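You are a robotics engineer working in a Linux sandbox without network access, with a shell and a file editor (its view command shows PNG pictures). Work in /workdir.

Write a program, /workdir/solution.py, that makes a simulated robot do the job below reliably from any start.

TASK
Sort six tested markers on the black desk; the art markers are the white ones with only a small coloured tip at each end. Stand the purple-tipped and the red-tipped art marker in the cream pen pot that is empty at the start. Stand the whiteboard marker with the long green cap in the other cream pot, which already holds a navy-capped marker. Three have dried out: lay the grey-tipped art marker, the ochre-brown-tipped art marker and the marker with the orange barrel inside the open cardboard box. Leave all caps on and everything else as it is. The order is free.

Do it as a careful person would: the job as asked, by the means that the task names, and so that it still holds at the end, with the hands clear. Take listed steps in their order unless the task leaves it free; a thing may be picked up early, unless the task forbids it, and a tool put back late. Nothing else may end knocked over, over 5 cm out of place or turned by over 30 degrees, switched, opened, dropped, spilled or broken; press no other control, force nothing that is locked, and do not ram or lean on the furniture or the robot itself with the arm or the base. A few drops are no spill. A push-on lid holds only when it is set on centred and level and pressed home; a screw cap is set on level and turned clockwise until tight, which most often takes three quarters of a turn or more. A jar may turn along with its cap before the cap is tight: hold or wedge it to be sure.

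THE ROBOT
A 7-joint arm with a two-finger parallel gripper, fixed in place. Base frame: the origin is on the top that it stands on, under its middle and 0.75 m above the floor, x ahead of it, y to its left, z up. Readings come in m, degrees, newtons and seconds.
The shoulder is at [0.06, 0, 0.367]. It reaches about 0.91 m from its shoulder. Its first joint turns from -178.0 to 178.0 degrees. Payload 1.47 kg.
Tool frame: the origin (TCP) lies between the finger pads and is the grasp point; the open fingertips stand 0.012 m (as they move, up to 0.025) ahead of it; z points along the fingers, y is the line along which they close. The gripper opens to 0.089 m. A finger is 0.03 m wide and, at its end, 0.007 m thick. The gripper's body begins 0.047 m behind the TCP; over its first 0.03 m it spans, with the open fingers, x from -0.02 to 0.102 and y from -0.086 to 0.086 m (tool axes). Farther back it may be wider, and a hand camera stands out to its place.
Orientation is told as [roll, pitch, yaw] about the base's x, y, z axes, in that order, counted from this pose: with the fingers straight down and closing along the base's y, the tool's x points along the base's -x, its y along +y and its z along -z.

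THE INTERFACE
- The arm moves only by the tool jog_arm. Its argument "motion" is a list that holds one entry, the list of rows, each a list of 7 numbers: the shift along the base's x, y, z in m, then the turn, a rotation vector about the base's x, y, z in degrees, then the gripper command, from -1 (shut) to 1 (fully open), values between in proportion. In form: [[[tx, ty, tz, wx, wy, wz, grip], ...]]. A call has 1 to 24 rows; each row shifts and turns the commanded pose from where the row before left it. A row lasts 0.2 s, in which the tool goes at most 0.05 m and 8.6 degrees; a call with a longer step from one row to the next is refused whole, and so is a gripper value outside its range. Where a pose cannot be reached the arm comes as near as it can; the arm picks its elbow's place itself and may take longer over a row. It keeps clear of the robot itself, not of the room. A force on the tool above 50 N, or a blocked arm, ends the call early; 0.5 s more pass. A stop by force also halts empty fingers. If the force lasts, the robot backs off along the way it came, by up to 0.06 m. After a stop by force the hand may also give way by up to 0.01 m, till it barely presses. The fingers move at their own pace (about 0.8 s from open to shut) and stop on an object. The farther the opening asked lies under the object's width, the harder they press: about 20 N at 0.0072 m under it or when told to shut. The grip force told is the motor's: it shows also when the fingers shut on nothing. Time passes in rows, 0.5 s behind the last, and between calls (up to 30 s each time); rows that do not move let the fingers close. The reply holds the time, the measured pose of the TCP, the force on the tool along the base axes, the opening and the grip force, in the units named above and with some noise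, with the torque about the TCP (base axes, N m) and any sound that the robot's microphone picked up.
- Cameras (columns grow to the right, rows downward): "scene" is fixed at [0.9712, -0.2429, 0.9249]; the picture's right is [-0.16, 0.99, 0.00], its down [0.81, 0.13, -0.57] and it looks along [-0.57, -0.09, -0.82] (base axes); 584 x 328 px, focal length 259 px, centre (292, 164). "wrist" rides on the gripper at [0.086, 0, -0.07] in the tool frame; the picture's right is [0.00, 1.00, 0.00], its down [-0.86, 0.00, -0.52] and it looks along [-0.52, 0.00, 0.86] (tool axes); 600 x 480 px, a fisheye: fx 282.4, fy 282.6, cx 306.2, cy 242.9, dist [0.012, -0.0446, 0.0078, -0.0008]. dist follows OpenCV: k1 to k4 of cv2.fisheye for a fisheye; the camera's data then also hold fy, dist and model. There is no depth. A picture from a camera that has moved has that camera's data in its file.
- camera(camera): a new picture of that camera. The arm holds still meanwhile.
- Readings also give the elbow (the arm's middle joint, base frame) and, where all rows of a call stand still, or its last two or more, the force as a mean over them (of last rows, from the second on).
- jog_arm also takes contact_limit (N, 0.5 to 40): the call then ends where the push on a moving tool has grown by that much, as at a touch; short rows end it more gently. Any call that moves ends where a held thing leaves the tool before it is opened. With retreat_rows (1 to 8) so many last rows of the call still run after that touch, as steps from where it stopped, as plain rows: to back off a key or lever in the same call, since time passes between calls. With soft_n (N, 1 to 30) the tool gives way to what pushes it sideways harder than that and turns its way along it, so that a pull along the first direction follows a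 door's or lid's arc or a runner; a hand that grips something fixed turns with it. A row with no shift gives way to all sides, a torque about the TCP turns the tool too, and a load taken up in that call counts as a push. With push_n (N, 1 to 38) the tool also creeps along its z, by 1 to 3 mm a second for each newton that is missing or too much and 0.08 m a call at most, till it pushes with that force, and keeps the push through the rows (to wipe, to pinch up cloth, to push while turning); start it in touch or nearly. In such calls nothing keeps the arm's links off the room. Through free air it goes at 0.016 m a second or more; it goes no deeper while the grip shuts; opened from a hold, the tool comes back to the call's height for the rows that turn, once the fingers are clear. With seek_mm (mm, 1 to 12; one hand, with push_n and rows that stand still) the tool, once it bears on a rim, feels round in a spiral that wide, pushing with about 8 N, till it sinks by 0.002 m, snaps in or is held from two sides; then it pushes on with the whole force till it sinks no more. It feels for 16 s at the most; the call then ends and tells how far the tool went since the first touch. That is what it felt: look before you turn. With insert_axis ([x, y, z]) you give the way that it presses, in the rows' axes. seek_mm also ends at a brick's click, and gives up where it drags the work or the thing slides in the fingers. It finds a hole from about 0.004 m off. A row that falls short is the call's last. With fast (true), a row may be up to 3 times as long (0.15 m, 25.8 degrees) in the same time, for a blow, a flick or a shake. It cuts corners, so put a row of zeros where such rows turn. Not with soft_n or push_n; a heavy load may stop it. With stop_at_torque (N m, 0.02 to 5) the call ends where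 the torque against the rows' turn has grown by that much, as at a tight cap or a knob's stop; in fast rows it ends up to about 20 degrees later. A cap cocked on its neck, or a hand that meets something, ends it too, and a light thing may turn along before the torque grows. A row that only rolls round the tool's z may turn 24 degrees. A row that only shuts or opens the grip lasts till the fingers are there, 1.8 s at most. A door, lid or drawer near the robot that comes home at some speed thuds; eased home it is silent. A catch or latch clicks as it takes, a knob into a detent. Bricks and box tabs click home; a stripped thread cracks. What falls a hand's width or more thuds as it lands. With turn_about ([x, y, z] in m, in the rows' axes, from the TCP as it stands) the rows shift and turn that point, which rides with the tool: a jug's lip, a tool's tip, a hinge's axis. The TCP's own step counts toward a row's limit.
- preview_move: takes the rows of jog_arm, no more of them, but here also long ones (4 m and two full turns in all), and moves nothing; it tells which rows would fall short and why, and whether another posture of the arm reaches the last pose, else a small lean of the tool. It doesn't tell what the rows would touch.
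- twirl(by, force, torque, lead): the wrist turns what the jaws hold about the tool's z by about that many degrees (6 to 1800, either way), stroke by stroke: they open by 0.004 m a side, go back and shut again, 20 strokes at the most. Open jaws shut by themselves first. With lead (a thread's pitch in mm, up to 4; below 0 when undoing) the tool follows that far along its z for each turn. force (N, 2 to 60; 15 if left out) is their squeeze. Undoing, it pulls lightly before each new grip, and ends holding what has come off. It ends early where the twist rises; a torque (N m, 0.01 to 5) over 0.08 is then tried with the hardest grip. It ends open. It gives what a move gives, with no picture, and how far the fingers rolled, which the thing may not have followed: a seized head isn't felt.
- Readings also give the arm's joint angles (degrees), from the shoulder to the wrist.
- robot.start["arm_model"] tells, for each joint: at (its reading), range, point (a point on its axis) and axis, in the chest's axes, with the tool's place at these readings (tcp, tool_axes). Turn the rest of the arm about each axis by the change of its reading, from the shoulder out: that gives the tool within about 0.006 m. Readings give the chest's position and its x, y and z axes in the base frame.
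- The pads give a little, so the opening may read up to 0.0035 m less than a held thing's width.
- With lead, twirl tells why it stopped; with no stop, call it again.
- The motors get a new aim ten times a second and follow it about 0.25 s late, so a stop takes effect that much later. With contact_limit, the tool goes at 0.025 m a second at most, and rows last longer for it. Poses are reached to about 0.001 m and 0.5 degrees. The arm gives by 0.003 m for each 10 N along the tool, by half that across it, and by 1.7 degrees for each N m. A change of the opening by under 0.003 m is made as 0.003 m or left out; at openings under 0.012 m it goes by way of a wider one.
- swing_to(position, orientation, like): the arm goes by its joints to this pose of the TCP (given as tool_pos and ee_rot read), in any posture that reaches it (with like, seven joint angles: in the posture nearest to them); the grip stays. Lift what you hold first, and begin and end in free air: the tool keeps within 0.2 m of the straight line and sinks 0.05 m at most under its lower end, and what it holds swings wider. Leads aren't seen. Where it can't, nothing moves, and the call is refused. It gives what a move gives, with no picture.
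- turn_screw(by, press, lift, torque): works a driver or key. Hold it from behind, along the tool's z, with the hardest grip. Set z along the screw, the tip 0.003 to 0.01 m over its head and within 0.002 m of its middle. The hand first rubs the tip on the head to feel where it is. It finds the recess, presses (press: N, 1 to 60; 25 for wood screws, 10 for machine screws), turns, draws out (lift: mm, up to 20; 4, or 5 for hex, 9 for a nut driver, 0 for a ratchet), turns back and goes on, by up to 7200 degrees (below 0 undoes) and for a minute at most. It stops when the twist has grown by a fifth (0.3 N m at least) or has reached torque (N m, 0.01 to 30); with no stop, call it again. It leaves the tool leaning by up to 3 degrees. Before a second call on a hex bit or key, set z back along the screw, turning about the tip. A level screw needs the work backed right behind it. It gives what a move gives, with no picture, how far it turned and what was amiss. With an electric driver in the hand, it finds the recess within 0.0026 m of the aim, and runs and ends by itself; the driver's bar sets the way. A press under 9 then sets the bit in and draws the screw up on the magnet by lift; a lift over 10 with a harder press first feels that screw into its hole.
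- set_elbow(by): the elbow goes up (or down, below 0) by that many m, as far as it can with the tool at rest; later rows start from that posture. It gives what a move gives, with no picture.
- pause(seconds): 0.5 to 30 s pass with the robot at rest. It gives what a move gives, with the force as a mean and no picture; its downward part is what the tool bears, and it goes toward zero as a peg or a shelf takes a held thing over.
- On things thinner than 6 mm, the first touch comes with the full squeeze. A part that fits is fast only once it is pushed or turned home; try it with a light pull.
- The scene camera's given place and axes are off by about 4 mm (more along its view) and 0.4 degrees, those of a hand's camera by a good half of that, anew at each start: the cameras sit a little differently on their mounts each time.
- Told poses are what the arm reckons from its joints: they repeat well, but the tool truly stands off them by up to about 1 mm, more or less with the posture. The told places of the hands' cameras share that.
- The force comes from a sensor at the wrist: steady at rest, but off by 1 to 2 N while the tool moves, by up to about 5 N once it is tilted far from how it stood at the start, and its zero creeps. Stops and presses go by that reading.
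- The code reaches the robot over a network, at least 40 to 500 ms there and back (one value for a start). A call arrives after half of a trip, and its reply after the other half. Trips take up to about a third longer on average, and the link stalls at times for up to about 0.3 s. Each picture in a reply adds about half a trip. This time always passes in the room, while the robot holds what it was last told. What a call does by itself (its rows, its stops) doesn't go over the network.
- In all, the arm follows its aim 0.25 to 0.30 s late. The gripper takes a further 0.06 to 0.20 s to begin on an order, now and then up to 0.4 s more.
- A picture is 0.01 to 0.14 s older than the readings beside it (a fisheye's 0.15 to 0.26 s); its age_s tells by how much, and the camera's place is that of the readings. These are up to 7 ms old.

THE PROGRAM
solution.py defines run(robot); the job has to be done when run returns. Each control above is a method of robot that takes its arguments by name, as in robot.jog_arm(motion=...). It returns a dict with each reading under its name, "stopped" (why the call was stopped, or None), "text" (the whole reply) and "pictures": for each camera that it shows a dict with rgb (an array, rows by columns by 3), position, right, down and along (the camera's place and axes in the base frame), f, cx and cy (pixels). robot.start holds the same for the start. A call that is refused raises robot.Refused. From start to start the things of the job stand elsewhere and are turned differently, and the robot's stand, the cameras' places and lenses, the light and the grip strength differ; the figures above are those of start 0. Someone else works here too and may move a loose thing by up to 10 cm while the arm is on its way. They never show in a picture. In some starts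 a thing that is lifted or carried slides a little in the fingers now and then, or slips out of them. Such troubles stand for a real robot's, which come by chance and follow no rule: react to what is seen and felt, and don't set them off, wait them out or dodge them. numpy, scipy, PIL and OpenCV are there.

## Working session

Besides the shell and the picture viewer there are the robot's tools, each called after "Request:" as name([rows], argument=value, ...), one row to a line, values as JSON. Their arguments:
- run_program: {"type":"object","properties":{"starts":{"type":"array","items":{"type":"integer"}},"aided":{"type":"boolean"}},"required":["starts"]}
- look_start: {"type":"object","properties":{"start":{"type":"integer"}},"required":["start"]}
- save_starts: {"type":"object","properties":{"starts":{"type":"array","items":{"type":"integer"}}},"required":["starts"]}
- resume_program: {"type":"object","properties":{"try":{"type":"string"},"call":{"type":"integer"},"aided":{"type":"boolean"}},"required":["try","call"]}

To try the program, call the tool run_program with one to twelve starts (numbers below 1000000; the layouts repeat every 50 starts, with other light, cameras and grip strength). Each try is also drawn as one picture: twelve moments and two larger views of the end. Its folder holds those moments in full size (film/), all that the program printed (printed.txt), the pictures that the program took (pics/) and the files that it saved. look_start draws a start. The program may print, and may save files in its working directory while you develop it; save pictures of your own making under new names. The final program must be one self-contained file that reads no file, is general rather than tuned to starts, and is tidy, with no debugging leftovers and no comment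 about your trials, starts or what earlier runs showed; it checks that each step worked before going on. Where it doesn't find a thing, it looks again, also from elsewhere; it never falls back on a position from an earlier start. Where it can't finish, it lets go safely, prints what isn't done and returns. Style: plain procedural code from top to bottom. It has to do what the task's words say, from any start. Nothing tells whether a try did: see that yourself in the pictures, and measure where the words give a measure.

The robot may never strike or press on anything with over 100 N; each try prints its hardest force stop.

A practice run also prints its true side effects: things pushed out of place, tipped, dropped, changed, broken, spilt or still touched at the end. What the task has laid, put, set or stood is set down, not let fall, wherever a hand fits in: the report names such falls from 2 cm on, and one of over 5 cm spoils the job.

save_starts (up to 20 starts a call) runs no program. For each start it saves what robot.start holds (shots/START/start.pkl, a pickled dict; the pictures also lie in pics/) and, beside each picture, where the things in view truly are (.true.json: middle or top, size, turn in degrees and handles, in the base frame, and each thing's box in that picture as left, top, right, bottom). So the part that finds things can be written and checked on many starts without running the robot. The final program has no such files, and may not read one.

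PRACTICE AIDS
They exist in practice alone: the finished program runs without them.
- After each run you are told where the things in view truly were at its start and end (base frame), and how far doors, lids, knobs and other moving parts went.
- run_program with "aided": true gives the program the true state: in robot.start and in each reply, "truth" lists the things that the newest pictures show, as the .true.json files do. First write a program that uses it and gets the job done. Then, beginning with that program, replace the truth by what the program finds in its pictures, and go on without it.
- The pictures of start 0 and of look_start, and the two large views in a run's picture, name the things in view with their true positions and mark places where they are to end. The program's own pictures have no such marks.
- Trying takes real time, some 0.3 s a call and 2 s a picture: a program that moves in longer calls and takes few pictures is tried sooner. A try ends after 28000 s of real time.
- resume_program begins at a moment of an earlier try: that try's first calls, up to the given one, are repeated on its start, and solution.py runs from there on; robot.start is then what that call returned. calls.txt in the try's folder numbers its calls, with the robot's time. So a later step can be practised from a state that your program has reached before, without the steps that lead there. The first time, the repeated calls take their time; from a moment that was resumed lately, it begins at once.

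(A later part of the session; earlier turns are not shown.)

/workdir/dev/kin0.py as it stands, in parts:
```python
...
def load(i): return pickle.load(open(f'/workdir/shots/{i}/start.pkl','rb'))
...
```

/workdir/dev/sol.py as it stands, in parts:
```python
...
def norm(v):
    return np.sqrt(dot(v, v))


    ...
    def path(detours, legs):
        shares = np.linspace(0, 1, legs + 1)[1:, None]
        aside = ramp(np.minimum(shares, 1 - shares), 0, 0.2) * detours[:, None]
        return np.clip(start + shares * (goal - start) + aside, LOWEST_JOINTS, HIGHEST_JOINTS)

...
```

Request:
run_program(starts=[40,41,42,43,44,45,46,47,48,49])

```text
start 40: the program ran to its end; ended at 373 s after 211 calls; force stops 0; side effects: none; picture: runs/024_start40/film.png
truly, at the start (base frame, m): purple-tipped art marker middle [0.431, -0.332, 0.007], turned -45.0 degrees; front pen pot middle [0.659, -0.404, 0.057], turned -109.0 degrees; green-capped Fernsteep whiteboard marker middle [0.504, -0.387, 0.008], turned -45.0 degrees; back pen pot middle [0.767, -0.233, 0.057], turned -25.0 degrees; brown-tipped art marker middle [0.53, -0.488, 0.007], turned -45.0 degrees; cardboard box top [0.175, -0.223, 0.003], turned -53.0 degrees; orange permanent marker middle [0.384, -0.267, 0.008], turned -45.0 degrees; grey-tipped art marker middle [0.58, -0.537, 0.007], turned -45.0 degrees; red-tipped art marker middle [0.375, -0.46, 0.007], turned 45.0 degrees; fine end cap middle [0.332, -0.417, 0.007], turned 45.0 degrees; chisel end cap middle [0.389, -0.375, 0.007], turned 135.0 degrees; fine end cap middle [0.474, -0.29, 0.007], turned -45.0 degrees; chisel end cap middle [0.417, -0.502, 0.007], turned -135.0 degrees; marker cap middle [0.427, -0.224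, 0.008], turned -45.0 degrees
truly, at the end (base frame, m): purple-tipped art marker middle [0.673, -0.403, 0.079], turned -120.0 degrees; front pen pot middle [0.659, -0.404, 0.057], turned -109.0 degrees; green-capped Fernsteep whiteboard marker middle [0.765, -0.222, 0.065], turned -49.0 degrees; back pen pot middle [0.767, -0.233, 0.057], turned -25.0 degrees; brown-tipped art marker middle [0.157, -0.235, 0.011], turned 39.0 degrees; cardboard box top [0.173, -0.225, 0.003], turned -54.0 degrees; orange permanent marker middle [0.191, -0.206, 0.012], turned -142.0 degrees; grey-tipped art marker middle [0.17, -0.225, 0.011], turned -143.0 degrees; red-tipped art marker middle [0.64, -0.403, 0.079], turned -113.0 degrees; marker cap middle [0.228, -0.254, 0.012], turned -142.0 degrees; cardboard box middle [0.173, -0.225, 0.023], turned -54.0 degrees; chisel end cap middle [0.207, -0.272, 0.011], turned 37.0 degrees; chisel end cap middle [0.194, -0.282, 0.011], turned -141.0 degrees; fine end cap middle [0.133, -0.177, 0.011], turned -143.0 degrees; fine end cap middle [0.119, -0.188, 0.011], turned 39.0 degrees; spare paper sheet middle [0.513, -0.124, 0.0], its own corners [[0.334, -0.09, 0.0], [0.541, -0.304, 0.0], [0.692, -0.158, 0.0], [0.485, 0.056, 0.0]], 100% lying open

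start 41: the program ran to its end; ended at 452 s after 233 calls; force stops 0; side effects: none; picture: runs/024_start41/film.png
truly, at the start (base frame, m): purple-tipped art marker middle [0.64, 0.07, 0.007], turned 0.0 degrees; front pen pot middle [0.878, 0.219, 0.057], turned 120.0 degrees; green-capped Fernsteep whiteboard marker middle [0.73, 0.082, 0.008], turned 0.0 degrees; back pen pot middle [0.807, 0.378, 0.057], turned 20.0 degrees; brown-tipped art marker middle [0.82, 0.03, 0.007], turned 0.0 degrees; cardboard box top [0.29, 0.021, 0.003], turned 51.0 degrees; orange permanent marker middle [0.56, 0.082, 0.008], turned 0.0 degrees; grey-tipped art marker middle [0.89, 0.03, 0.007], turned 0.0 degrees; red-tipped art marker middle [0.69, -0.06, 0.007], turned 90.0 degrees; black-capped Inkwold whiteboard marker middle [0.367, 0.446, 0.008], turned 4.0 degrees; navy-capped Dolmiska whiteboard marker middle [0.385, 0.448, 0.008], turned 4.0 degrees; marker cap middle [0.363, 0.497, 0.008], turned 4.0 degrees; chisel end cap middle [0.438, 0.4, 0.007], turned -176.0 degrees; marker cap middle [0.381, 0.505, 0.008], turned 4.0 degrees; teal-tipped art marker middle [0.433, 0.46, 0.007], turned 4.0 degrees; chisel end cap middle [0.454, 0.4, 0.007], turned -176.0 degrees
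truly, at the end (base frame, m): purple-tipped art marker middle [0.887, 0.22, 0.079], turned -88.0 degrees; front pen pot middle [0.878, 0.219, 0.057], turned 120.0 degrees; green-capped Fernsteep whiteboard marker middle [0.81, 0.363, 0.069], turned 129.0 degrees; back pen pot middle [0.808, 0.377, 0.057], turned 20.0 degrees; brown-tipped art marker middle [0.31, 0.005, 0.011], turned -39.0 degrees; cardboard box top [0.293, 0.019, 0.003], turned 51.0 degrees; orange permanent marker middle [0.275, 0.034, 0.012], turned -38.0 degrees; grey-tipped art marker middle [0.29, 0.022, 0.011], turned -36.0 degrees; red-tipped art marker middle [0.862, 0.222, 0.079], turned -82.0 degrees; marker cap middle [0.312, 0.081, 0.012], turned -38.0 degrees; fine end cap middle [0.325, 0.071, 0.011], turned -36.0 degrees; fine end cap middle [0.349, 0.052, 0.011], turned -39.0 degrees; cardboard box middle [0.293, 0.019, 0.023], turned 51.0 degrees; chisel end cap middle [0.255, -0.027, 0.011], turned 144.0 degrees; chisel end cap middle [0.272, -0.041, 0.011], turned 141.0 degrees; paper sheet middle [0.548, 0.278, 0.001], its own corners [[0.4, 0.173, 0.0], [0.697, 0.174, 0.002], [0.696, 0.383, 0.002], [0.399, 0.383, 0.001]], 100% lying open

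start 42: the program ran to its end; ended at 431 s after 234 calls; force stops 0; side effects: none; picture: runs/024_start42/film.png
truly, at the start (base frame, m): purple-tipped art marker middle [0.64, 0.07, 0.007], turned 0.0 degrees; front pen pot middle [0.893, 0.244, 0.057], turned -159.0 degrees; green-capped Fernsteep whiteboard marker middle [0.73, 0.082, 0.008], turned 0.0 degrees; back pen pot middle [0.807, 0.378, 0.057], turned 20.0 degrees; brown-tipped art marker middle [0.82, 0.03, 0.007], turned 0.0 degrees; cardboard box top [0.276, 0.12, 0.003], turned -8.0 degrees; orange permanent marker middle [0.56, 0.082, 0.008], turned 0.0 degrees; grey-tipped art marker middle [0.89, 0.03, 0.007], turned 0.0 degrees; red-tipped art marker middle [0.69, -0.06, 0.007], turned 90.0 degrees; fine end cap middle [0.63, -0.06, 0.007], turned 90.0 degrees; chisel end cap middle [0.64, 0.01, 0.007], turned 180.0 degrees; marker cap middle [0.56, 0.143, 0.008], turned 0.0 degrees; cardboard box middle [0.276, 0.12, 0.023], turned -8.0 degrees
truly, at the end (base frame, m): purple-tipped art marker middle [0.906, 0.24, 0.079], turned -83.0 degrees; front pen pot middle [0.893, 0.244, 0.057], turned -159.0 degrees; green-capped Fernsteep whiteboard marker middle [0.798, 0.384, 0.074], turned 103.0 degrees; back pen pot middle [0.807, 0.378, 0.057], turned 20.0 degrees; brown-tipped art marker middle [0.282, 0.141, 0.011], turned -99.0 degrees; cardboard box top [0.276, 0.121, 0.003], turned -9.0 degrees; orange permanent marker middle [0.27, 0.096, 0.012], turned 79.0 degrees; grey-tipped art marker middle [0.276, 0.114, 0.011], turned -102.0 degrees; red-tipped art marker middle [0.877, 0.246, 0.079], turned -78.0 degrees; fine end cap middle [0.335, 0.102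, 0.011], turned -102.0 degrees; fine end cap middle [0.341, 0.132, 0.011], turned -99.0 degrees; cardboard box middle [0.276, 0.121, 0.023], turned -9.0 degrees; chisel end cap middle [0.218, 0.126, 0.011], turned 78.0 degrees; marker cap middle [0.211, 0.108, 0.012], turned 79.0 degrees; chisel end cap middle [0.223, 0.15, 0.011], turned 81.0 degrees; paper sheet middle [0.548, 0.278, 0.001], its own corners [[0.4, 0.173, 0.0], [0.697, 0.174, 0.002], [0.696, 0.383, 0.002], [0.399, 0.383, 0.001]], 100% lying open

start 43: the program ran to its end; ended at 409 s after 225 calls; force stops 0; side effects: none; picture: runs/024_start43/film.png
truly, at the start (base frame, m): purple-tipped art marker middle [0.54, 0.07, 0.007], turned 0.0 degrees; front pen pot middle [0.774, 0.216, 0.057], turned -148.0 degrees; green-capped Fernsteep whiteboard marker middle [0.63, 0.082, 0.008], turned 0.0 degrees; back pen pot middle [0.707, 0.378, 0.057], turned 20.0 degrees; brown-tipped art marker middle [0.72, 0.03, 0.007], turned 0.0 degrees; cardboard box top [0.328, 0.106, 0.003], turned -1.0 degrees; orange permanent marker middle [0.46, 0.082, 0.008], turned 0.0 degrees; grey-tipped art marker middle [0.79, 0.03, 0.007], turned 0.0 degrees; red-tipped art marker middle [0.59, -0.06, 0.007], turned 90.0 degrees; fine end cap middle [0.53, -0.06, 0.007], turned 90.0 degrees; chisel end cap middle [0.54, 0.01, 0.007], turned 180.0 degrees; chisel end cap middle [0.65, -0.06, 0.007], turned -90.0 degrees
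truly, at the end (base frame, m): purple-tipped art marker middle [0.782, 0.225, 0.079], turned -74.0 degrees; front pen pot middle [0.774, 0.216, 0.057], turned -148.0 degrees; green-capped Fernsteep whiteboard marker middle [0.695, 0.381, 0.065], turned 1.0 degrees; back pen pot middle [0.707, 0.378, 0.057], turned 20.0 degrees; brown-tipped art marker middle [0.327, 0.128, 0.011], turned 86.0 degrees; cardboard box top [0.328, 0.107, 0.003], turned -1.0 degrees; orange permanent marker middle [0.331, 0.085, 0.012], turned 91.0 degrees; grey-tipped art marker middle [0.327, 0.104, 0.011], turned 88.0 degrees; red-tipped art marker middle [0.758, 0.204, 0.079], turned -69.0 degrees; chisel end cap middle [0.387, 0.102, 0.011], turned -92.0 degrees; chisel end cap middle [0.387, 0.124, 0.011], turned -94.0 degrees; cardboard box middle [0.328, 0.107, 0.023], turned -1.0 degrees; marker cap middle [0.271, 0.084, 0.012], turned 91.0 degrees; fine end cap middle [0.267, 0.106, 0.011], turned 88.0 degrees; fine end cap middle [0.267, 0.132, 0.011], turned 86.0 degrees; spare paper sheet middle [0.45, 0.275, 0.0], its own corners [[0.3, 0.173, 0.0], [0.597, 0.168, 0.0], [0.601, 0.378, 0.0], [0.304, 0.383, 0.0]], 100% lying open

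start 44: the program ran to its end; ended at 396 s after 219 calls; force stops 0; side effects: none; picture: runs/024_start44/film.png
truly, at the start (base frame, m): purple-tipped art marker middle [0.54, 0.07, 0.007], turned 0.0 degrees; front pen pot middle [0.775, 0.189, 0.057], turned -103.0 degrees; green-capped Fernsteep whiteboard marker middle [0.63, 0.082, 0.008], turned 0.0 degrees; back pen pot middle [0.707, 0.378, 0.057], turned 20.0 degrees; brown-tipped art marker middle [0.72, 0.03, 0.007], turned 0.0 degrees; cardboard box top [0.29, -0.045, 0.003], turned 25.0 degrees; orange permanent marker middle [0.46, 0.082, 0.008], turned 0.0 degrees; grey-tipped art marker middle [0.79, 0.03, 0.007], turned 0.0 degrees; red-tipped art marker middle [0.59, -0.06, 0.007], turned 90.0 degrees; chisel end cap middle [0.386, 0.401, 0.007], turned -177.0 degrees; chisel end cap middle [0.402, 0.401, 0.007], turned -178.0 degrees; chisel end cap middle [0.418, 0.401, 0.007], turned -178.0 degrees; chisel end cap middle [0.354, 0.4, 0.007], turned -176.0 degrees; chisel end cap middle [0.434, 0.404, 0.007], turned -178.0 degrees; chisel end cap middle [0.338, 0.4, 0.007], turned -176.0 degrees; chisel end cap middle [0.45, 0.401, 0.007], turned -178.0 degrees
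truly, at the end (base frame, m): purple-tipped art marker middle [0.785, 0.184, 0.079], turned -76.0 degrees; front pen pot middle [0.775, 0.189, 0.057], turned -103.0 degrees; green-capped Fernsteep whiteboard marker middle [0.696, 0.39, 0.065], turned 12.0 degrees; back pen pot middle [0.707, 0.378, 0.057], turned 20.0 degrees; brown-tipped art marker middle [0.3, -0.064, 0.011], turned 116.0 degrees; cardboard box top [0.291, -0.046, 0.003], turned 24.0 degrees; orange permanent marker middle [0.277, -0.018, 0.012], turned -67.0 degrees; grey-tipped art marker middle [0.286, -0.035, 0.011], turned 113.0 degrees; red-tipped art marker middle [0.762, 0.2, 0.079], turned -78.0 degrees; marker cap middle [0.333, 0.005, 0.012], turned -67.0 degrees; chisel end cap middle [0.342, -0.012, 0.011], turned -67.0 degrees; chisel end cap middle [0.354, -0.038, 0.011], turned -64.0 degrees; cardboard box middle [0.291, -0.046, 0.023], turned 24.0 degrees; fine end cap middle [0.231, -0.058, 0.011], turned 113.0 degrees; fine end cap middle [0.246, -0.09, 0.011], turned 116.0 degrees; spare paper sheet middle [0.45, 0.275, 0.0], its own corners [[0.3, 0.173, 0.0], [0.597, 0.168, 0.0], [0.601, 0.378, 0.0], [0.304, 0.383, 0.0]], 100% lying open

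start 45: the program ran to its end; ended at 500 s after 218 calls; force stops 0; side effects: none; picture: runs/024_start45/film.png
truly, at the start (base frame, m): purple-tipped art marker middle [0.54, 0.07, 0.007], turned 0.0 degrees; front pen pot middle [0.744, 0.212, 0.057], turned 148.0 degrees; green-capped Fernsteep whiteboard marker middle [0.63, 0.082, 0.008], turned 0.0 degrees; back pen pot middle [0.707, 0.378, 0.057], turned 20.0 degrees; brown-tipped art marker middle [0.72, 0.03, 0.007], turned 0.0 degrees; cardboard box top [0.291, -0.045, 0.003], turned 142.0 degrees; orange permanent marker middle [0.46, 0.082, 0.008], turned 0.0 degrees; grey-tipped art marker middle [0.79, 0.03, 0.007], turned 0.0 degrees; red-tipped art marker middle [0.59, -0.06, 0.007], turned 90.0 degrees; chisel end cap middle [0.338, 0.4, 0.007], turned -176.0 degrees; chisel end cap middle [0.354, 0.4, 0.007], turned -176.0 degrees; chisel end cap middle [0.386, 0.401, 0.007], turned -177.0 degrees; navy-capped Dolmiska whiteboard marker middle [0.285, 0.448, 0.008], turned 4.0 degrees; chisel end cap middle [0.402, 0.401, 0.007], turned -178.0 degrees; teal-tipped art marker middle [0.333, 0.46, 0.007], turned 4.0 degrees; yellow-tipped art marker middle [0.349, 0.46, 0.007], turned 4.0 degrees
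truly, at the end (base frame, m): purple-tipped art marker middle [0.761, 0.213, 0.079], turned -89.0 degrees; front pen pot middle [0.744, 0.212, 0.057], turned 148.0 degrees; green-capped Fernsteep whiteboard marker middle [0.704, 0.383, 0.065], turned -65.0 degrees; back pen pot middle [0.708, 0.378, 0.057], turned 20.0 degrees; brown-tipped art marker middle [0.307, -0.032, 0.011], turned -130.0 degrees; cardboard box top [0.293, -0.043, 0.003], turned 142.0 degrees; orange permanent marker middle [0.268, -0.076, 0.012], turned 53.0 degrees; grey-tipped art marker middle [0.287, -0.052, 0.011], turned 54.0 degrees; red-tipped art marker middle [0.727, 0.215, 0.079], turned -62.0 degrees; marker cap middle [0.317, -0.112, 0.012], turned 53.0 degrees; chisel end cap middle [0.335, -0.087, 0.011], turned -126.0 degrees; fine end cap middle [0.353, -0.071, 0.011], turned -130.0 degrees; cardboard box middle [0.293, -0.043, 0.023], turned 142.0 degrees; fine end cap middle [0.238, -0.017, 0.011], turned 54.0 degrees; chisel end cap middle [0.261, 0.006, 0.011], turned 50.0 degrees

start 46: the program ran to its end; ended at 510 s after 232 calls; force stops 0; side effects: none; picture: runs/024_start46/film.png
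truly, at the start (base frame, m): purple-tipped art marker middle [0.64, 0.07, 0.007], turned 0.0 degrees; front pen pot middle [0.882, 0.223, 0.057], turned 51.0 degrees; green-capped Fernsteep whiteboard marker middle [0.73, 0.082, 0.008], turned 0.0 degrees; back pen pot middle [0.807, 0.378, 0.057], turned 20.0 degrees; brown-tipped art marker middle [0.82, 0.03, 0.007], turned 0.0 degrees; cardboard box top [0.272, 0.047, 0.003], turned -92.0 degrees; orange permanent marker middle [0.56, 0.082, 0.008], turned 0.0 degrees; grey-tipped art marker middle [0.89, 0.03, 0.007], turned 0.0 degrees; red-tipped art marker middle [0.69, -0.06, 0.007], turned 90.0 degrees; chisel end cap middle [0.438, 0.4, 0.007], turned -176.0 degrees; chisel end cap middle [0.454, 0.4, 0.007], turned -176.0 degrees
truly, at the end (base frame, m): purple-tipped art marker middle [0.889, 0.231, 0.079], turned -82.0 degrees; front pen pot middle [0.882, 0.223, 0.057], turned 51.0 degrees; green-capped Fernsteep whiteboard marker middle [0.808, 0.379, 0.074], turned 104.0 degrees; back pen pot middle [0.807, 0.378, 0.057], turned 20.0 degrees; brown-tipped art marker middle [0.292, 0.048, 0.011], turned 176.0 degrees; cardboard box top [0.275, 0.047, 0.003], turned -93.0 degrees; orange permanent marker middle [0.246, 0.047, 0.012], turned -2.0 degrees; grey-tipped art marker middle [0.261, 0.048, 0.011], turned 178.0 degrees; red-tipped art marker middle [0.898, 0.216, 0.075], turned -96.0 degrees; chisel end cap middle [0.296, 0.108, 0.011], turned -4.0 degrees; cardboard box middle [0.275, 0.047, 0.023], turned -93.0 degrees; chisel end cap middle [0.263, 0.108, 0.011], turned -2.0 degrees; marker cap middle [0.248, 0.108, 0.012], turned -2.0 degrees; fine end cap middle [0.288, -0.012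, 0.011], turned 176.0 degrees; fine end cap middle [0.259, -0.012, 0.011], turned 178.0 degrees; paper sheet middle [0.548, 0.278, 0.001], its own corners [[0.4, 0.173, 0.0], [0.697, 0.174, 0.002], [0.696, 0.383, 0.002], [0.399, 0.383, 0.001]], 100% lying open

start 47: the program ran to its end; ended at 436 s after 233 calls; force stops 0; side effects: none; picture: runs/024_start47/film.png
truly, at the start (base frame, m): purple-tipped art marker middle [0.64, 0.07, 0.007], turned 0.0 degrees; front pen pot middle [0.877, 0.217, 0.057], turned -30.0 degrees; green-capped Fernsteep whiteboard marker middle [0.73, 0.082, 0.008], turned 0.0 degrees; back pen pot middle [0.807, 0.378, 0.057], turned 20.0 degrees; brown-tipped art marker middle [0.82, 0.03, 0.007], turned 0.0 degrees; cardboard box top [0.282, -0.041, 0.003], turned 65.0 degrees; orange permanent marker middle [0.56, 0.082, 0.008], turned 0.0 degrees; grey-tipped art marker middle [0.89, 0.03, 0.007], turned 0.0 degrees; red-tipped art marker middle [0.69, -0.06, 0.007], turned 90.0 degrees; chisel end cap middle [0.438, 0.4, 0.007], turned -176.0 degrees; chisel end cap middle [0.454, 0.4, 0.007], turned -176.0 degrees; chisel end cap middle [0.486, 0.401, 0.007], turned -177.0 degrees; chisel end cap middle [0.502, 0.401, 0.007], turned -178.0 degrees; chisel end cap middle [0.518, 0.401, 0.007], turned -178.0 degrees; navy-capped Dolmiska whiteboard marker middle [0.385, 0.448, 0.008], turned 4.0 degrees; black-capped Inkwold whiteboard marker middle [0.367, 0.446, 0.008], turned 4.0 degrees
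truly, at the end (base frame, m): purple-tipped art marker middle [0.889, 0.226, 0.079], turned -72.0 degrees; front pen pot middle [0.877, 0.217, 0.057], turned -30.0 degrees; green-capped Fernsteep whiteboard marker middle [0.799, 0.383, 0.074], turned 97.0 degrees; back pen pot middle [0.809, 0.378, 0.057], turned 20.0 degrees; brown-tipped art marker middle [0.307, -0.051, 0.011], turned 153.0 degrees; cardboard box top [0.285, -0.043, 0.003], turned 64.0 degrees; orange permanent marker middle [0.247, -0.026, 0.012], turned 154.0 degrees; grey-tipped art marker middle [0.276, -0.037, 0.011], turned -27.0 degrees; red-tipped art marker middle [0.86, 0.215, 0.079], turned -81.0 degrees; chisel end cap middle [0.333, 0.003, 0.011], turned -27.0 degrees; fine end cap middle [0.303, 0.016, 0.011], turned -27.0 degrees; cardboard box middle [0.285, -0.043, 0.023], turned 64.0 degrees; marker cap middle [0.273, 0.029, 0.012], turned 154.0 degrees; fine end cap middle [0.28, -0.105, 0.011], turned 153.0 degrees; chisel end cap middle [0.249, -0.091, 0.011], turned 153.0 degrees; spare paper sheet middle [0.55, 0.275, 0.0], its own corners [[0.4, 0.173, 0.0], [0.697, 0.168, 0.0], [0.701, 0.378, 0.0], [0.404, 0.383, 0.0]], 100% lying open

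start 48: the program ran to its end; ended at 504 s after 243 calls; force stops 0; side effects: none; picture: runs/024_start48/film.png
truly, at the start (base frame, m): purple-tipped art marker middle [0.64, 0.07, 0.007], turned 0.0 degrees; front pen pot middle [0.896, 0.204, 0.057], turned 85.0 degrees; green-capped Fernsteep whiteboard marker middle [0.73, 0.082, 0.008], turned 0.0 degrees; back pen pot middle [0.807, 0.378, 0.057], turned 20.0 degrees; brown-tipped art marker middle [0.82, 0.03, 0.007], turned 0.0 degrees; cardboard box top [0.269, -0.014, 0.003], turned -65.0 degrees; orange permanent marker middle [0.56, 0.082, 0.008], turned 0.0 degrees; grey-tipped art marker middle [0.89, 0.03, 0.007], turned 0.0 degrees; red-tipped art marker middle [0.69, -0.06, 0.007], turned 90.0 degrees; black-capped Inkwold whiteboard marker middle [0.367, 0.446, 0.008], turned 4.0 degrees; navy-capped Dolmiska whiteboard marker middle [0.385, 0.448, 0.008], turned 4.0 degrees; chisel end cap middle [0.438, 0.4, 0.007], turned -176.0 degrees; chisel end cap middle [0.454, 0.4, 0.007], turned -176.0 degrees; teal-tipped art marker middle [0.433, 0.46, 0.007], turned 4.0 degrees; chisel end cap middle [0.486, 0.401, 0.007], turned -177.0 degrees; yellow-tipped art marker middle [0.449, 0.46, 0.007], turned 4.0 degrees
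truly, at the end (base frame, m): purple-tipped art marker middle [0.904, 0.209, 0.079], turned -84.0 degrees; front pen pot middle [0.896, 0.204, 0.057], turned 85.0 degrees; green-capped Fernsteep whiteboard marker middle [0.807, 0.381, 0.074], turned 124.0 degrees; back pen pot middle [0.807, 0.378, 0.057], turned 20.0 degrees; brown-tipped art marker middle [0.297, -0.003, 0.011], turned 28.0 degrees; cardboard box top [0.276, -0.012, 0.003], turned -63.0 degrees; orange permanent marker middle [0.239, -0.032, 0.012], turned 27.0 degrees; grey-tipped art marker middle [0.265, -0.02, 0.011], turned -153.0 degrees; red-tipped art marker middle [0.877, 0.204, 0.079], turned -75.0 degrees; chisel end cap middle [0.325, -0.056, 0.011], turned -152.0 degrees; fine end cap middle [0.293, -0.073, 0.011], turned -153.0 degrees; cardboard box middle [0.276, -0.012, 0.023], turned -63.0 degrees; marker cap middle [0.266, -0.086, 0.012], turned 27.0 degrees; fine end cap middle [0.269, 0.05, 0.011], turned 28.0 degrees; chisel end cap middle [0.238, 0.034, 0.011], turned 27.0 degrees

start 49: the program ran to its end; ended at 412 s after 230 calls; force stops 0; side effects: none; picture: runs/024_start49/film.png
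truly, at the start (base frame, m): purple-tipped art marker middle [0.54, 0.07, 0.007], turned 0.0 degrees; front pen pot middle [0.746, 0.2, 0.057], turned 158.0 degrees; green-capped Fernsteep whiteboard marker middle [0.63, 0.082, 0.008], turned 0.0 degrees; back pen pot middle [0.707, 0.378, 0.057], turned 20.0 degrees; brown-tipped art marker middle [0.72, 0.03, 0.007], turned 0.0 degrees; cardboard box top [0.322, 0.025, 0.003], turned -13.0 degrees; orange permanent marker middle [0.46, 0.082, 0.008], turned 0.0 degrees; grey-tipped art marker middle [0.79, 0.03, 0.007], turned 0.0 degrees; red-tipped art marker middle [0.59, -0.06, 0.007], turned 90.0 degrees; chisel end cap middle [0.338, 0.4, 0.007], turned -176.0 degrees; black-capped Inkwold whiteboard marker middle [0.267, 0.446, 0.008], turned 4.0 degrees; navy-capped Dolmiska whiteboard marker middle [0.285, 0.448, 0.008], turned 4.0 degrees; chisel end cap middle [0.354, 0.4, 0.007], turned -176.0 degrees; chisel end cap middle [0.386, 0.401, 0.007], turned -177.0 degrees; teal-tipped art marker middle [0.333, 0.46, 0.007], turned 4.0 degrees; chisel end cap middle [0.402, 0.401, 0.007], turned -178.0 degrees
truly, at the end (base frame, m): purple-tipped art marker middle [0.753, 0.206, 0.079], turned -68.0 degrees; front pen pot middle [0.746, 0.2, 0.057], turned 158.0 degrees; green-capped Fernsteep whiteboard marker middle [0.703, 0.396, 0.063], turned -13.0 degrees; back pen pot middle [0.707, 0.378, 0.057], turned 20.0 degrees; brown-tipped art marker middle [0.325, 0.047, 0.011], turned -101.0 degrees; cardboard box top [0.323, 0.028, 0.003], turned -11.0 degrees; orange permanent marker middle [0.312, 0.004, 0.012], turned -102.0 degrees; grey-tipped art marker middle [0.317, 0.022, 0.011], turned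 -103.0 degrees; red-tipped art marker middle [0.729, 0.192, 0.079], turned -85.0 degrees; marker cap middle [0.371, -0.009, 0.012], turned -102.0 degrees; fine end cap middle [0.376, 0.009, 0.011], turned -103.0 degrees; fine end cap middle [0.384, 0.035, 0.011], turned -101.0 degrees; cardboard box middle [0.323, 0.028, 0.023], turned -11.0 degrees; chisel end cap middle [0.258, 0.035, 0.011], turned 77.0 degrees; chisel end cap middle [0.266, 0.058, 0.011], turned 79.0 degrees; spare paper sheet middle [0.45, 0.275, 0.0], its own corners [[0.3, 0.173, 0.0], [0.597, 0.168, 0.0], [0.601, 0.378, 0.0], [0.304, 0.383, 0.0]], 100% lying open
```

View /workdir/runs/024_start46/film.png

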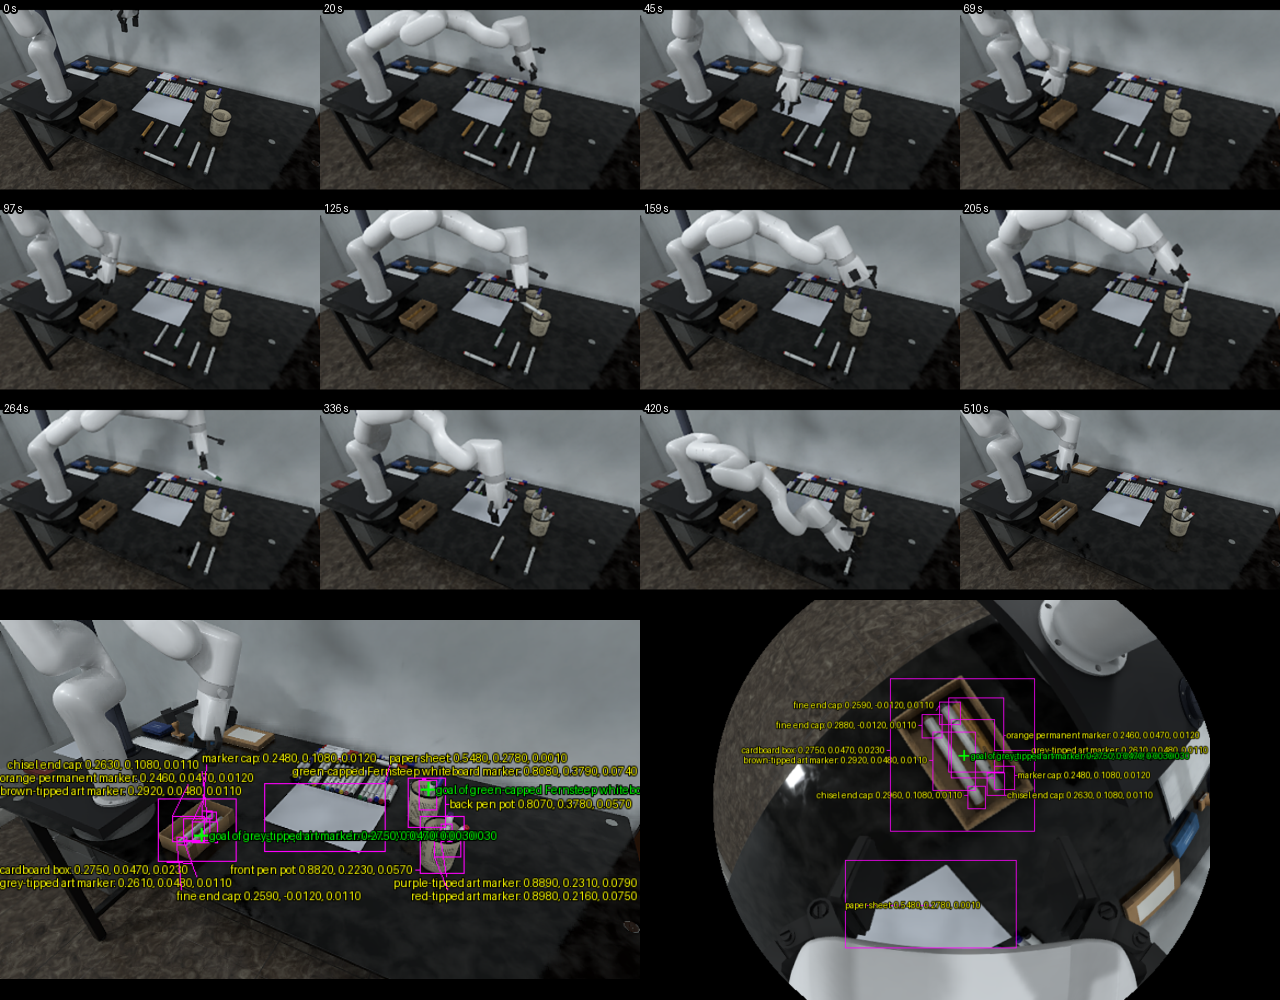

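```bash
cd /workdir; for s in 40 41 42 43 44 45 46 47 48 49; do echo "== $s: printed $(wc -c < runs/024_start$s/printed.txt) bytes"; cat runs/024_start$s/printed.txt; done; ls runs/024_start46 runs/024_start46/film; ls runs/024_start46/pics | tail -12; tail -15 runs/024_start46/calls.txt | cut -c1-200
```

```text
== 40: printed 0 bytes
== 41: printed 0 bytes
== 42: printed 0 bytes
== 43: printed 0 bytes
== 44: printed 0 bytes
== 45: printed 0 bytes
== 46: printed 0 bytes
== 47: printed 0 bytes
== 48: printed 0 bytes
== 49: printed 0 bytes
runs/024_start46:
calls.txt
film
film.png
pics
printed.txt
solution.py

runs/024_start46/film:
00_0s.png
01_20s.png
02_45s.png
03_69s.png
04_97s.png
05_125s.png
06_159s.png
07_205s.png
08_264s.png
09_336s.png
10_420s.png
11_510s.png
242_wrist.json
242_wrist.png
247_wrist.json
247_wrist.png
258_wrist.json
258_wrist.png
261_wrist.json
261_wrist.png
264_wrist.json
264_wrist.png
273_wrist.json
273_wrist.png
218 485.0 s swing_to
219 486.3 s pause
220 486.7 s camera
221 489.9 s jog_arm
222 491.3 s pause
223 491.6 s camera
224 493.4 s jog_arm
225 498.7 s jog_arm
226 500.0 s jog_arm
227 501.7 s jog_arm
228 503.6 s jog_arm
229 505.7 s swing_to
230 507.1 s pause
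231 507.4 s camera
232 509.6 s jog_arm
```

```bash
cd /workdir; python - <<'E'
from PIL import Image, ImageDraw
import glob, json, os
for s in range(40,50):
    fs=sorted(glob.glob(f'runs/024_start{s}/film/*.png'))
    im=Image.open(fs[-1]); 
    ps=sorted(glob.glob(f'runs/024_start{s}/pics/*.png'))
    print(s, fs[-1], im.size, [os.path.basename(p) for p in ps[-8:]])
E
cat runs/024_start46/pics/273_wrist.json | head -c 900
```

```text
40 runs/024_start40/film/11_373s.png (640, 400) ['195_wrist.png', '202_wrist.png', '214_wrist.png', '219_wrist.png', '230_wrist.png', '234_wrist.png', '237_wrist.png', '245_wrist.png']
41 runs/024_start41/film/11_452s.png (640, 400) ['224_wrist.png', '230_wrist.png', '241_wrist.png', '246_wrist.png', '257_wrist.png', '260_wrist.png', '264_wrist.png', '272_wrist.png']
42 runs/024_start42/film/11_431s.png (640, 400) ['225_wrist.png', '230_wrist.png', '242_wrist.png', '247_wrist.png', '258_wrist.png', '261_wrist.png', '264_wrist.png', '273_wrist.png']
43 runs/024_start43/film/11_409s.png (640, 400) ['215_wrist.png', '222_wrist.png', '234_wrist.png', '239_wrist.png', '249_wrist.png', '252_wrist.png', '255_wrist.png', '264_wrist.png']
44 runs/024_start44/film/11_396s.png (640, 400) ['206_wrist.png', '212_wrist.png', '224_wrist.png', '230_wrist.png', '241_wrist.png', '244_wrist.png', '247_wrist.png', '256_wrist.png']
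45 runs/024_start45/film/11_500s.png (640, 400) ['209_wrist.png', '215_wrist.png', '227_wrist.png', '233_wrist.png', '243_wrist.png', '246_wrist.png', '249_wrist.png', '258_wrist.png']
46 runs/024_start46/film/11_510s.png (640, 400) ['225_wrist.png', '230_wrist.png', '242_wrist.png', '247_wrist.png', '258_wrist.png', '261_wrist.png', '264_wrist.png', '273_wrist.png']
47 runs/024_start47/film/11_436s.png (640, 400) ['226_wrist.png', '232_wrist.png', '243_wrist.png', '248_wrist.png', '258_wrist.png', '261_wrist.png', '265_wrist.png', '273_wrist.png']
48 runs/024_start48/film/11_504s.png (640, 400) ['237_wrist.png', '242_wrist.png', '253_wrist.png', '259_wrist.png', '270_wrist.png', '273_wrist.png', '276_wrist.png', '285_wrist.png']
49 runs/024_start49/film/11_412s.png (640, 400) ['219_wrist.png', '226_wrist.png', '238_wrist.png', '243_wrist.png', '254_wrist.png', '257_wrist.png', '261_wrist.png', '269_wrist.png']
{"position": [0.2766, 0.0431, 0.2597], "right": [-0.8122, 0.5831, 0.0182], "down": [0.5739, 0.7929, 0.2048], "along": [0.105, 0.1768, -0.9786], "f": 282.4, "cx": 306.2, "cy": 242.9, "fy": 282.6, "dist": [0.012, -0.0446, 0.0078, -0.0008], "model": "fisheye", "age_s": 0.245}
```

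```bash
cd /workdir; python - <<'E'
from PIL import Image, ImageDraw
import glob, json, os, numpy as np, cv2
T={40:((0.659,-0.404),(0.767,-0.233),(0.173,-0.225)),41:((0.878,0.219),(0.808,0.377),(0.293,0.019)),42:((0.893,0.244),(0.807,0.378),(0.276,0.121)),
43:((0.774,0.216),(0.707,0.378),(0.328,0.107)),44:((0.775,0.189),(0.707,0.378),(0.291,-0.046)),45:((0.744,0.212),(0.708,0.378),(0.293,-0.043)),
46:((0.882,0.223),(0.807,0.378),(0.275,0.047)),47:((0.877,0.217),(0.809,0.378),(0.285,-0.043)),48:((0.896,0.204),(0.807,0.378),(0.276,-0.012)),49:((0.746,0.2),(0.707,0.378),(0.323,0.028))}
def proj(c,p):
    d=np.array(p)-np.array(c['position']); v=np.array([d@np.array(c['right']),d@np.array(c['down']),d@np.array(c['along'])])
    r=np.hypot(v[0],v[1]); th=np.arctan2(r,v[2]); k=c['dist']
    td=th*(1+k[0]*th**2+k[1]*th**4+k[2]*th**6+k[3]*th**8)
    return c['cx']+c['f']*td*v[0]/r, c['cy']+c['fy']*td*v[1]/r, np.linalg.norm(d), th
S=250
for name,ss in (('a',range(40,45)),('b',range(45,50))):
    M=Image.new('RGB',(S*5,S*3))
    for i,s in enumerate(ss):
        ps=sorted(glob.glob(f'runs/024_start{s}/pics/*_wrist.png'))
        for j,(xy,z,rad) in enumerate(zip(T[s],(0.115,0.115,0.02),(0.075,0.075,0.125))):
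            best=None
            for p in ps[-4:]:
                c=json.load(open(p[:-4]+'.json')); u,v,d,th=proj(c,(*xy,z))
                sc=d*(1+th)
                if v<340 and (best is None or sc<best[0]): best=(sc,p,u,v,d)
            _,p,u,v,d=best; h=282*rad/d
            im=Image.open(p).crop((int(u-h),int(v-h),int(u+h),int(v+h))).resize((S,S),Image.LANCZOS)
            im=im.point(lambda x:int(255*(x/255)**0.75))
            ImageDraw.Draw(im).text((3,3),f'{s} {os.path.basename(p)[:3]}',fill=(255,255,0))
            M.paste(im,(i*S,j*S))
    M.save(f'view/end024{name}.png')
E
```

```text
Traceback (most recent call last):
  File "<stdin>", line 22, in <module>
TypeError: cannot unpack non-iterable NoneType object
```

View /workdir/view/end024a.png

```text
The path /workdir/view/end024a.png does not exist. Please provide a valid path.
```

View /workdir/view/end024b.png

```text
The path /workdir/view/end024b.png does not exist. Please provide a valid path.
```

```bash
cd /workdir; cat > dev/endview.py <<'E'
from PIL import Image, ImageDraw
import glob, json, os, numpy as np, cv2
T={40:((0.659,-0.404),(0.767,-0.233),(0.173,-0.225)),41:((0.878,0.219),(0.808,0.377),(0.293,0.019)),42:((0.893,0.244),(0.807,0.378),(0.276,0.121)),
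43:((0.774,0.216),(0.707,0.378),(0.328,0.107)),44:((0.775,0.189),(0.707,0.378),(0.291,-0.046)),45:((0.744,0.212),(0.708,0.378),(0.293,-0.043)),
46:((0.882,0.223),(0.807,0.378),(0.275,0.047)),47:((0.877,0.217),(0.809,0.378),(0.285,-0.043)),48:((0.896,0.204),(0.807,0.378),(0.276,-0.012)),49:((0.746,0.2),(0.707,0.378),(0.323,0.028))}
def proj(c,p):
    d=np.array(p)-np.array(c['position']); v=np.array([d@np.array(c['right']),d@np.array(c['down']),d@np.array(c['along'])])
    r=np.hypot(v[0],v[1]); th=np.arctan2(r,v[2]); k=c['dist']
    td=th*(1+k[0]*th**2+k[1]*th**4+k[2]*th**6+k[3]*th**8)
    return c['cx']+c['f']*td*v[0]/r, c['cy']+c['fy']*td*v[1]/r, np.linalg.norm(d), th
S=250
for name,ss in (('a',range(40,45)),('b',range(45,50))):
    M=Image.new('RGB',(S*5,S*3))
    for i,s in enumerate(ss):
        ps=sorted(glob.glob(f'runs/024_start{s}/pics/*_wrist.png'))
        for j,(xy,z,rad) in enumerate(zip(T[s],(0.115,0.115,0.02),(0.075,0.075,0.125))):
            best=None
            for p in ps[::-1]:
                c=json.load(open(p[:-4]+'.json')); u,v,d,th=proj(c,(*xy,z))
                if v<370 and th<0.6 and d<0.32:
                    best=(0,p,u,v,d); break
            if best is None: print('none',s,j); continue
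            _,p,u,v,d=best; h=282*rad/d
            im=Image.open(p).convert('RGB').crop((int(u-h),int(v-h),int(u+h),int(v+h))).resize((S,S),Image.LANCZOS)
            im=im.point(lambda x:int(255*(x/255)**0.75))
            ImageDraw.Draw(im).text((3,3),f'{s} {os.path.basename(p)[:3]}',fill=(255,255,0))
            M.paste(im,(i*S,j*S))
    M.save(f'view/end024{name}.png')
E
python dev/endview.py; ls view/end024*
```

```text
view/end024a.png
view/end024b.png
```

View /workdir/view/end024a.png

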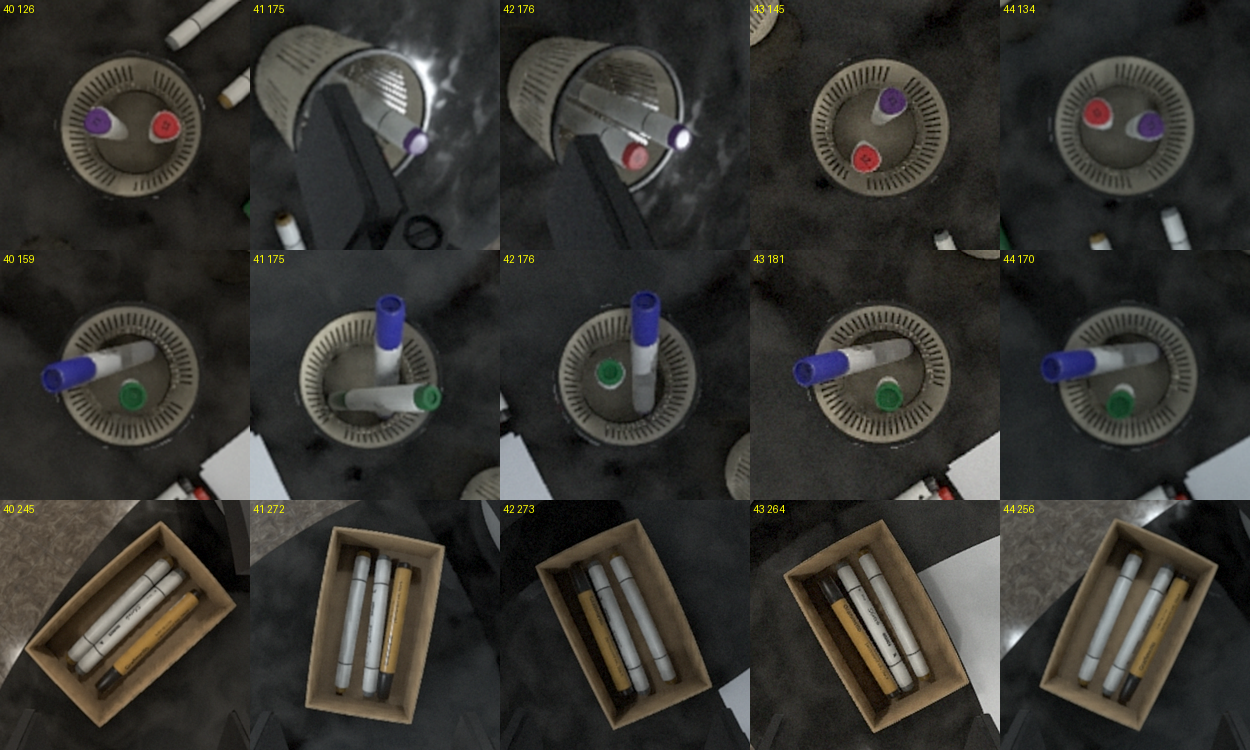

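View /workdir/view/end024b.png

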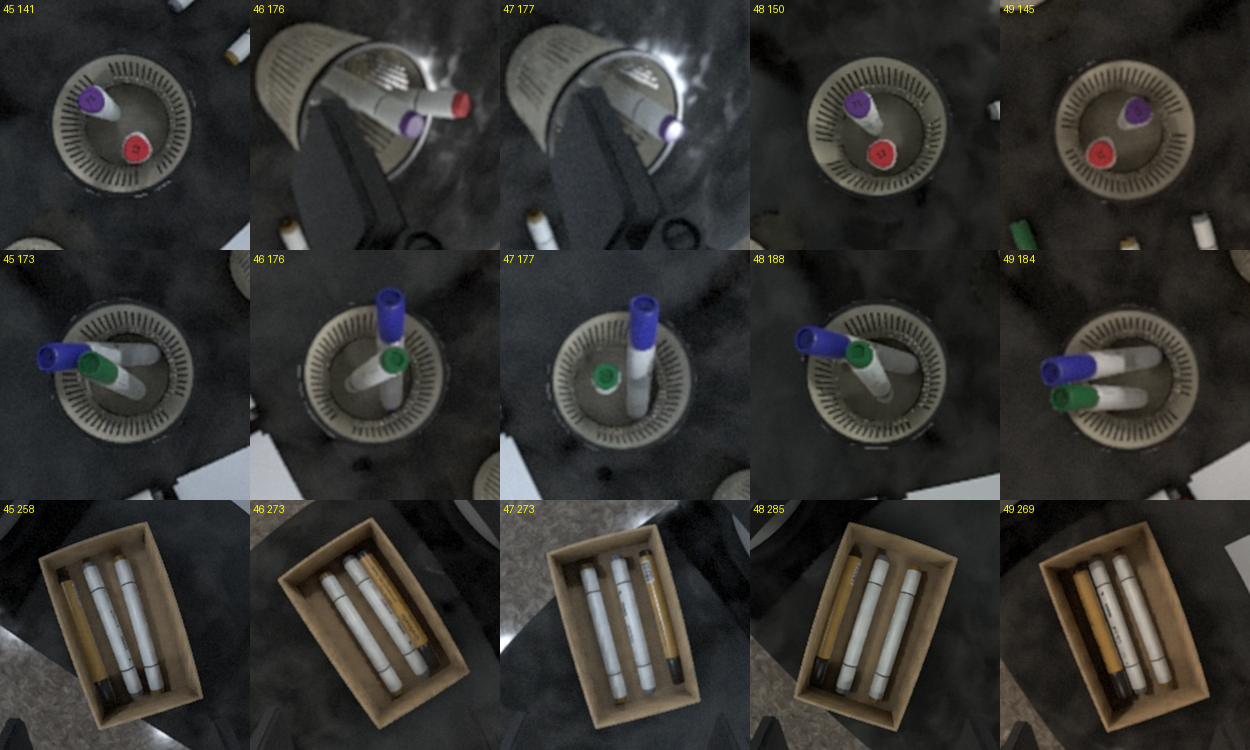

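```bash
cd /workdir; python - <<'E'
from PIL import Image, ImageDraw
import glob, os, json
ps=sorted(glob.glob('runs/023_start1028/pics/*_wrist.png'))
sel=[]
for p in ps:
    c=json.load(open(p[:-4]+'.json'))
    print(os.path.basename(p)[:3], c['position'], c['along'])
E
md5sum solution.py runs/024_start40/solution.py runs/023_start1028/solution.py; grep -nE "open\(|truth|pickle|imwrite|\.save\(" solution.py
```

```text
000 [0.2446, 0.1385, 0.4628] [0.5178, -0.0021, -0.8556]
004 [0.2446, 0.1385, 0.4628] [0.5178, -0.0021, -0.8555]
009 [0.2635, -0.052, 0.2608] [0.105, -0.1408, -0.9845]
018 [0.8231, 0.2163, 0.3416] [-0.0592, -0.1552, -0.9861]
021 [0.8009, 0.3637, 0.3422] [-0.1133, -0.1493, -0.9823]
026 [0.6237, 0.1248, 0.3617] [-0.0433, -0.2277, -0.9728]
030 [0.785, -0.0003, 0.3411] [-0.3996, 0.1792, -0.899]
037 [0.5542, 0.0285, 0.2498] [0.0026, 0.2068, -0.9784]
052 [0.3016, -0.0162, 0.3139] [0.1997, -0.2281, -0.9529]
056 [0.2093, -0.0301, 0.2241] [0.1287, -0.2659, -0.9554]
059 [0.2092, -0.031, 0.1937] [0.1292, -0.2659, -0.9553]
070 [0.2659, -0.0508, 0.2564] [0.0889, -0.1678, -0.9818]
079 [0.6387, 0.1118, 0.2639] [0.0021, -0.153, -0.9882]
090 [0.8145, 0.2276, 0.3969] [0.0509, 0.4645, -0.8842]
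096 [0.7243, 0.1766, 0.301] [0.9266, 0.3404, -0.1598]
099 [0.7239, 0.1754, 0.2428] [0.9288, 0.3334, -0.1619]
110 [0.8247, 0.2268, 0.3392] [-0.1141, 0.1012, -0.9883]
117 [0.6527, -0.0569, 0.2643] [0.1556, -0.0021, -0.9878]
129 [0.8144, 0.2234, 0.3972] [0.3072, -0.3745, -0.8748]
134 [0.7041, 0.2176, 0.2996] [0.9663, 0.2002, -0.1621]
137 [0.7038, 0.2169, 0.2417] [0.9662, 0.2003, -0.1622]
147 [0.8255, 0.2276, 0.3405] [-0.0476, -0.1449, -0.9883]
153 [0.7261, 0.0909, 0.2565] [0.0006, 0.0912, -0.9958]
164 [0.7833, 0.3624, 0.3978] [-0.1681, -0.3245, -0.9308]
168 [0.7127, 0.3368, 0.2655] [0.9336, 0.3523, -0.0662]
172 [0.7043, 0.3381, 0.2127] [0.9304, 0.3605, -0.0666]
182 [0.789, 0.3748, 0.3382] [-0.0241, -0.1535, -0.9878]
186 [0.8637, 0.0332, 0.2604] [-0.1985, -0.0006, -0.9801]
198 [0.7453, 0.031, 0.3604] [-0.233, -0.0019, -0.9725]
203 [0.7345, -0.0288, 0.2495] [-0.0004, 0.2101, -0.9777]
214 [0.2911, -0.0561, 0.3141] [0.2581, 0.3321, -0.9073]
217 [0.2106, -0.0446, 0.2238] [0.2584, 0.1606, -0.9526]
221 [0.2104, -0.0442, 0.1931] [0.2618, 0.1548, -0.9527]
229 [0.2673, -0.0568, 0.2589] [0.1912, 0.0973, -0.9768]
235 [0.823, 0.0325, 0.2451] [0.3179, 0.0019, -0.9481]
246 [0.7418, 0.0313, 0.3603] [-0.223, 0.0031, -0.9748]
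251 [0.7351, 0.0891, 0.248] [-0.0005, -0.2339, -0.9723]
256 [0.7346, 0.0308, 0.3212] [-0.0076, -0.2052, -0.9787]
259 [0.8084, -0.0414, 0.3047] [-0.3626, 0.0801, -0.9285]
262 [0.7328, 0.1339, 0.3027] [0.0173, -0.5057, -0.8625]
265 [0.6751, -0.04, 0.3063] [0.2956, 0.0464, -0.9542]
269 [0.7358, 0.0863, 0.2466] [0.0054, -0.253, -0.9675]
280 [0.2915, -0.0475, 0.3088] [-0.0227, 0.4014, -0.9156]
283 [0.2041, -0.066, 0.2193] [0.3217, 0.1667, -0.932]
287 [0.2037, -0.0657, 0.1916] [0.3219, 0.167, -0.9319]
295 [0.2687, -0.059, 0.2606] [0.1877, 0.0999, -0.9771]
3e11351b6f9e5239e59cf6af04496aef  solution.py
3e11351b6f9e5239e59cf6af04496aef  runs/024_start40/solution.py
3e11351b6f9e5239e59cf6af04496aef  runs/023_start1028/solution.py
```

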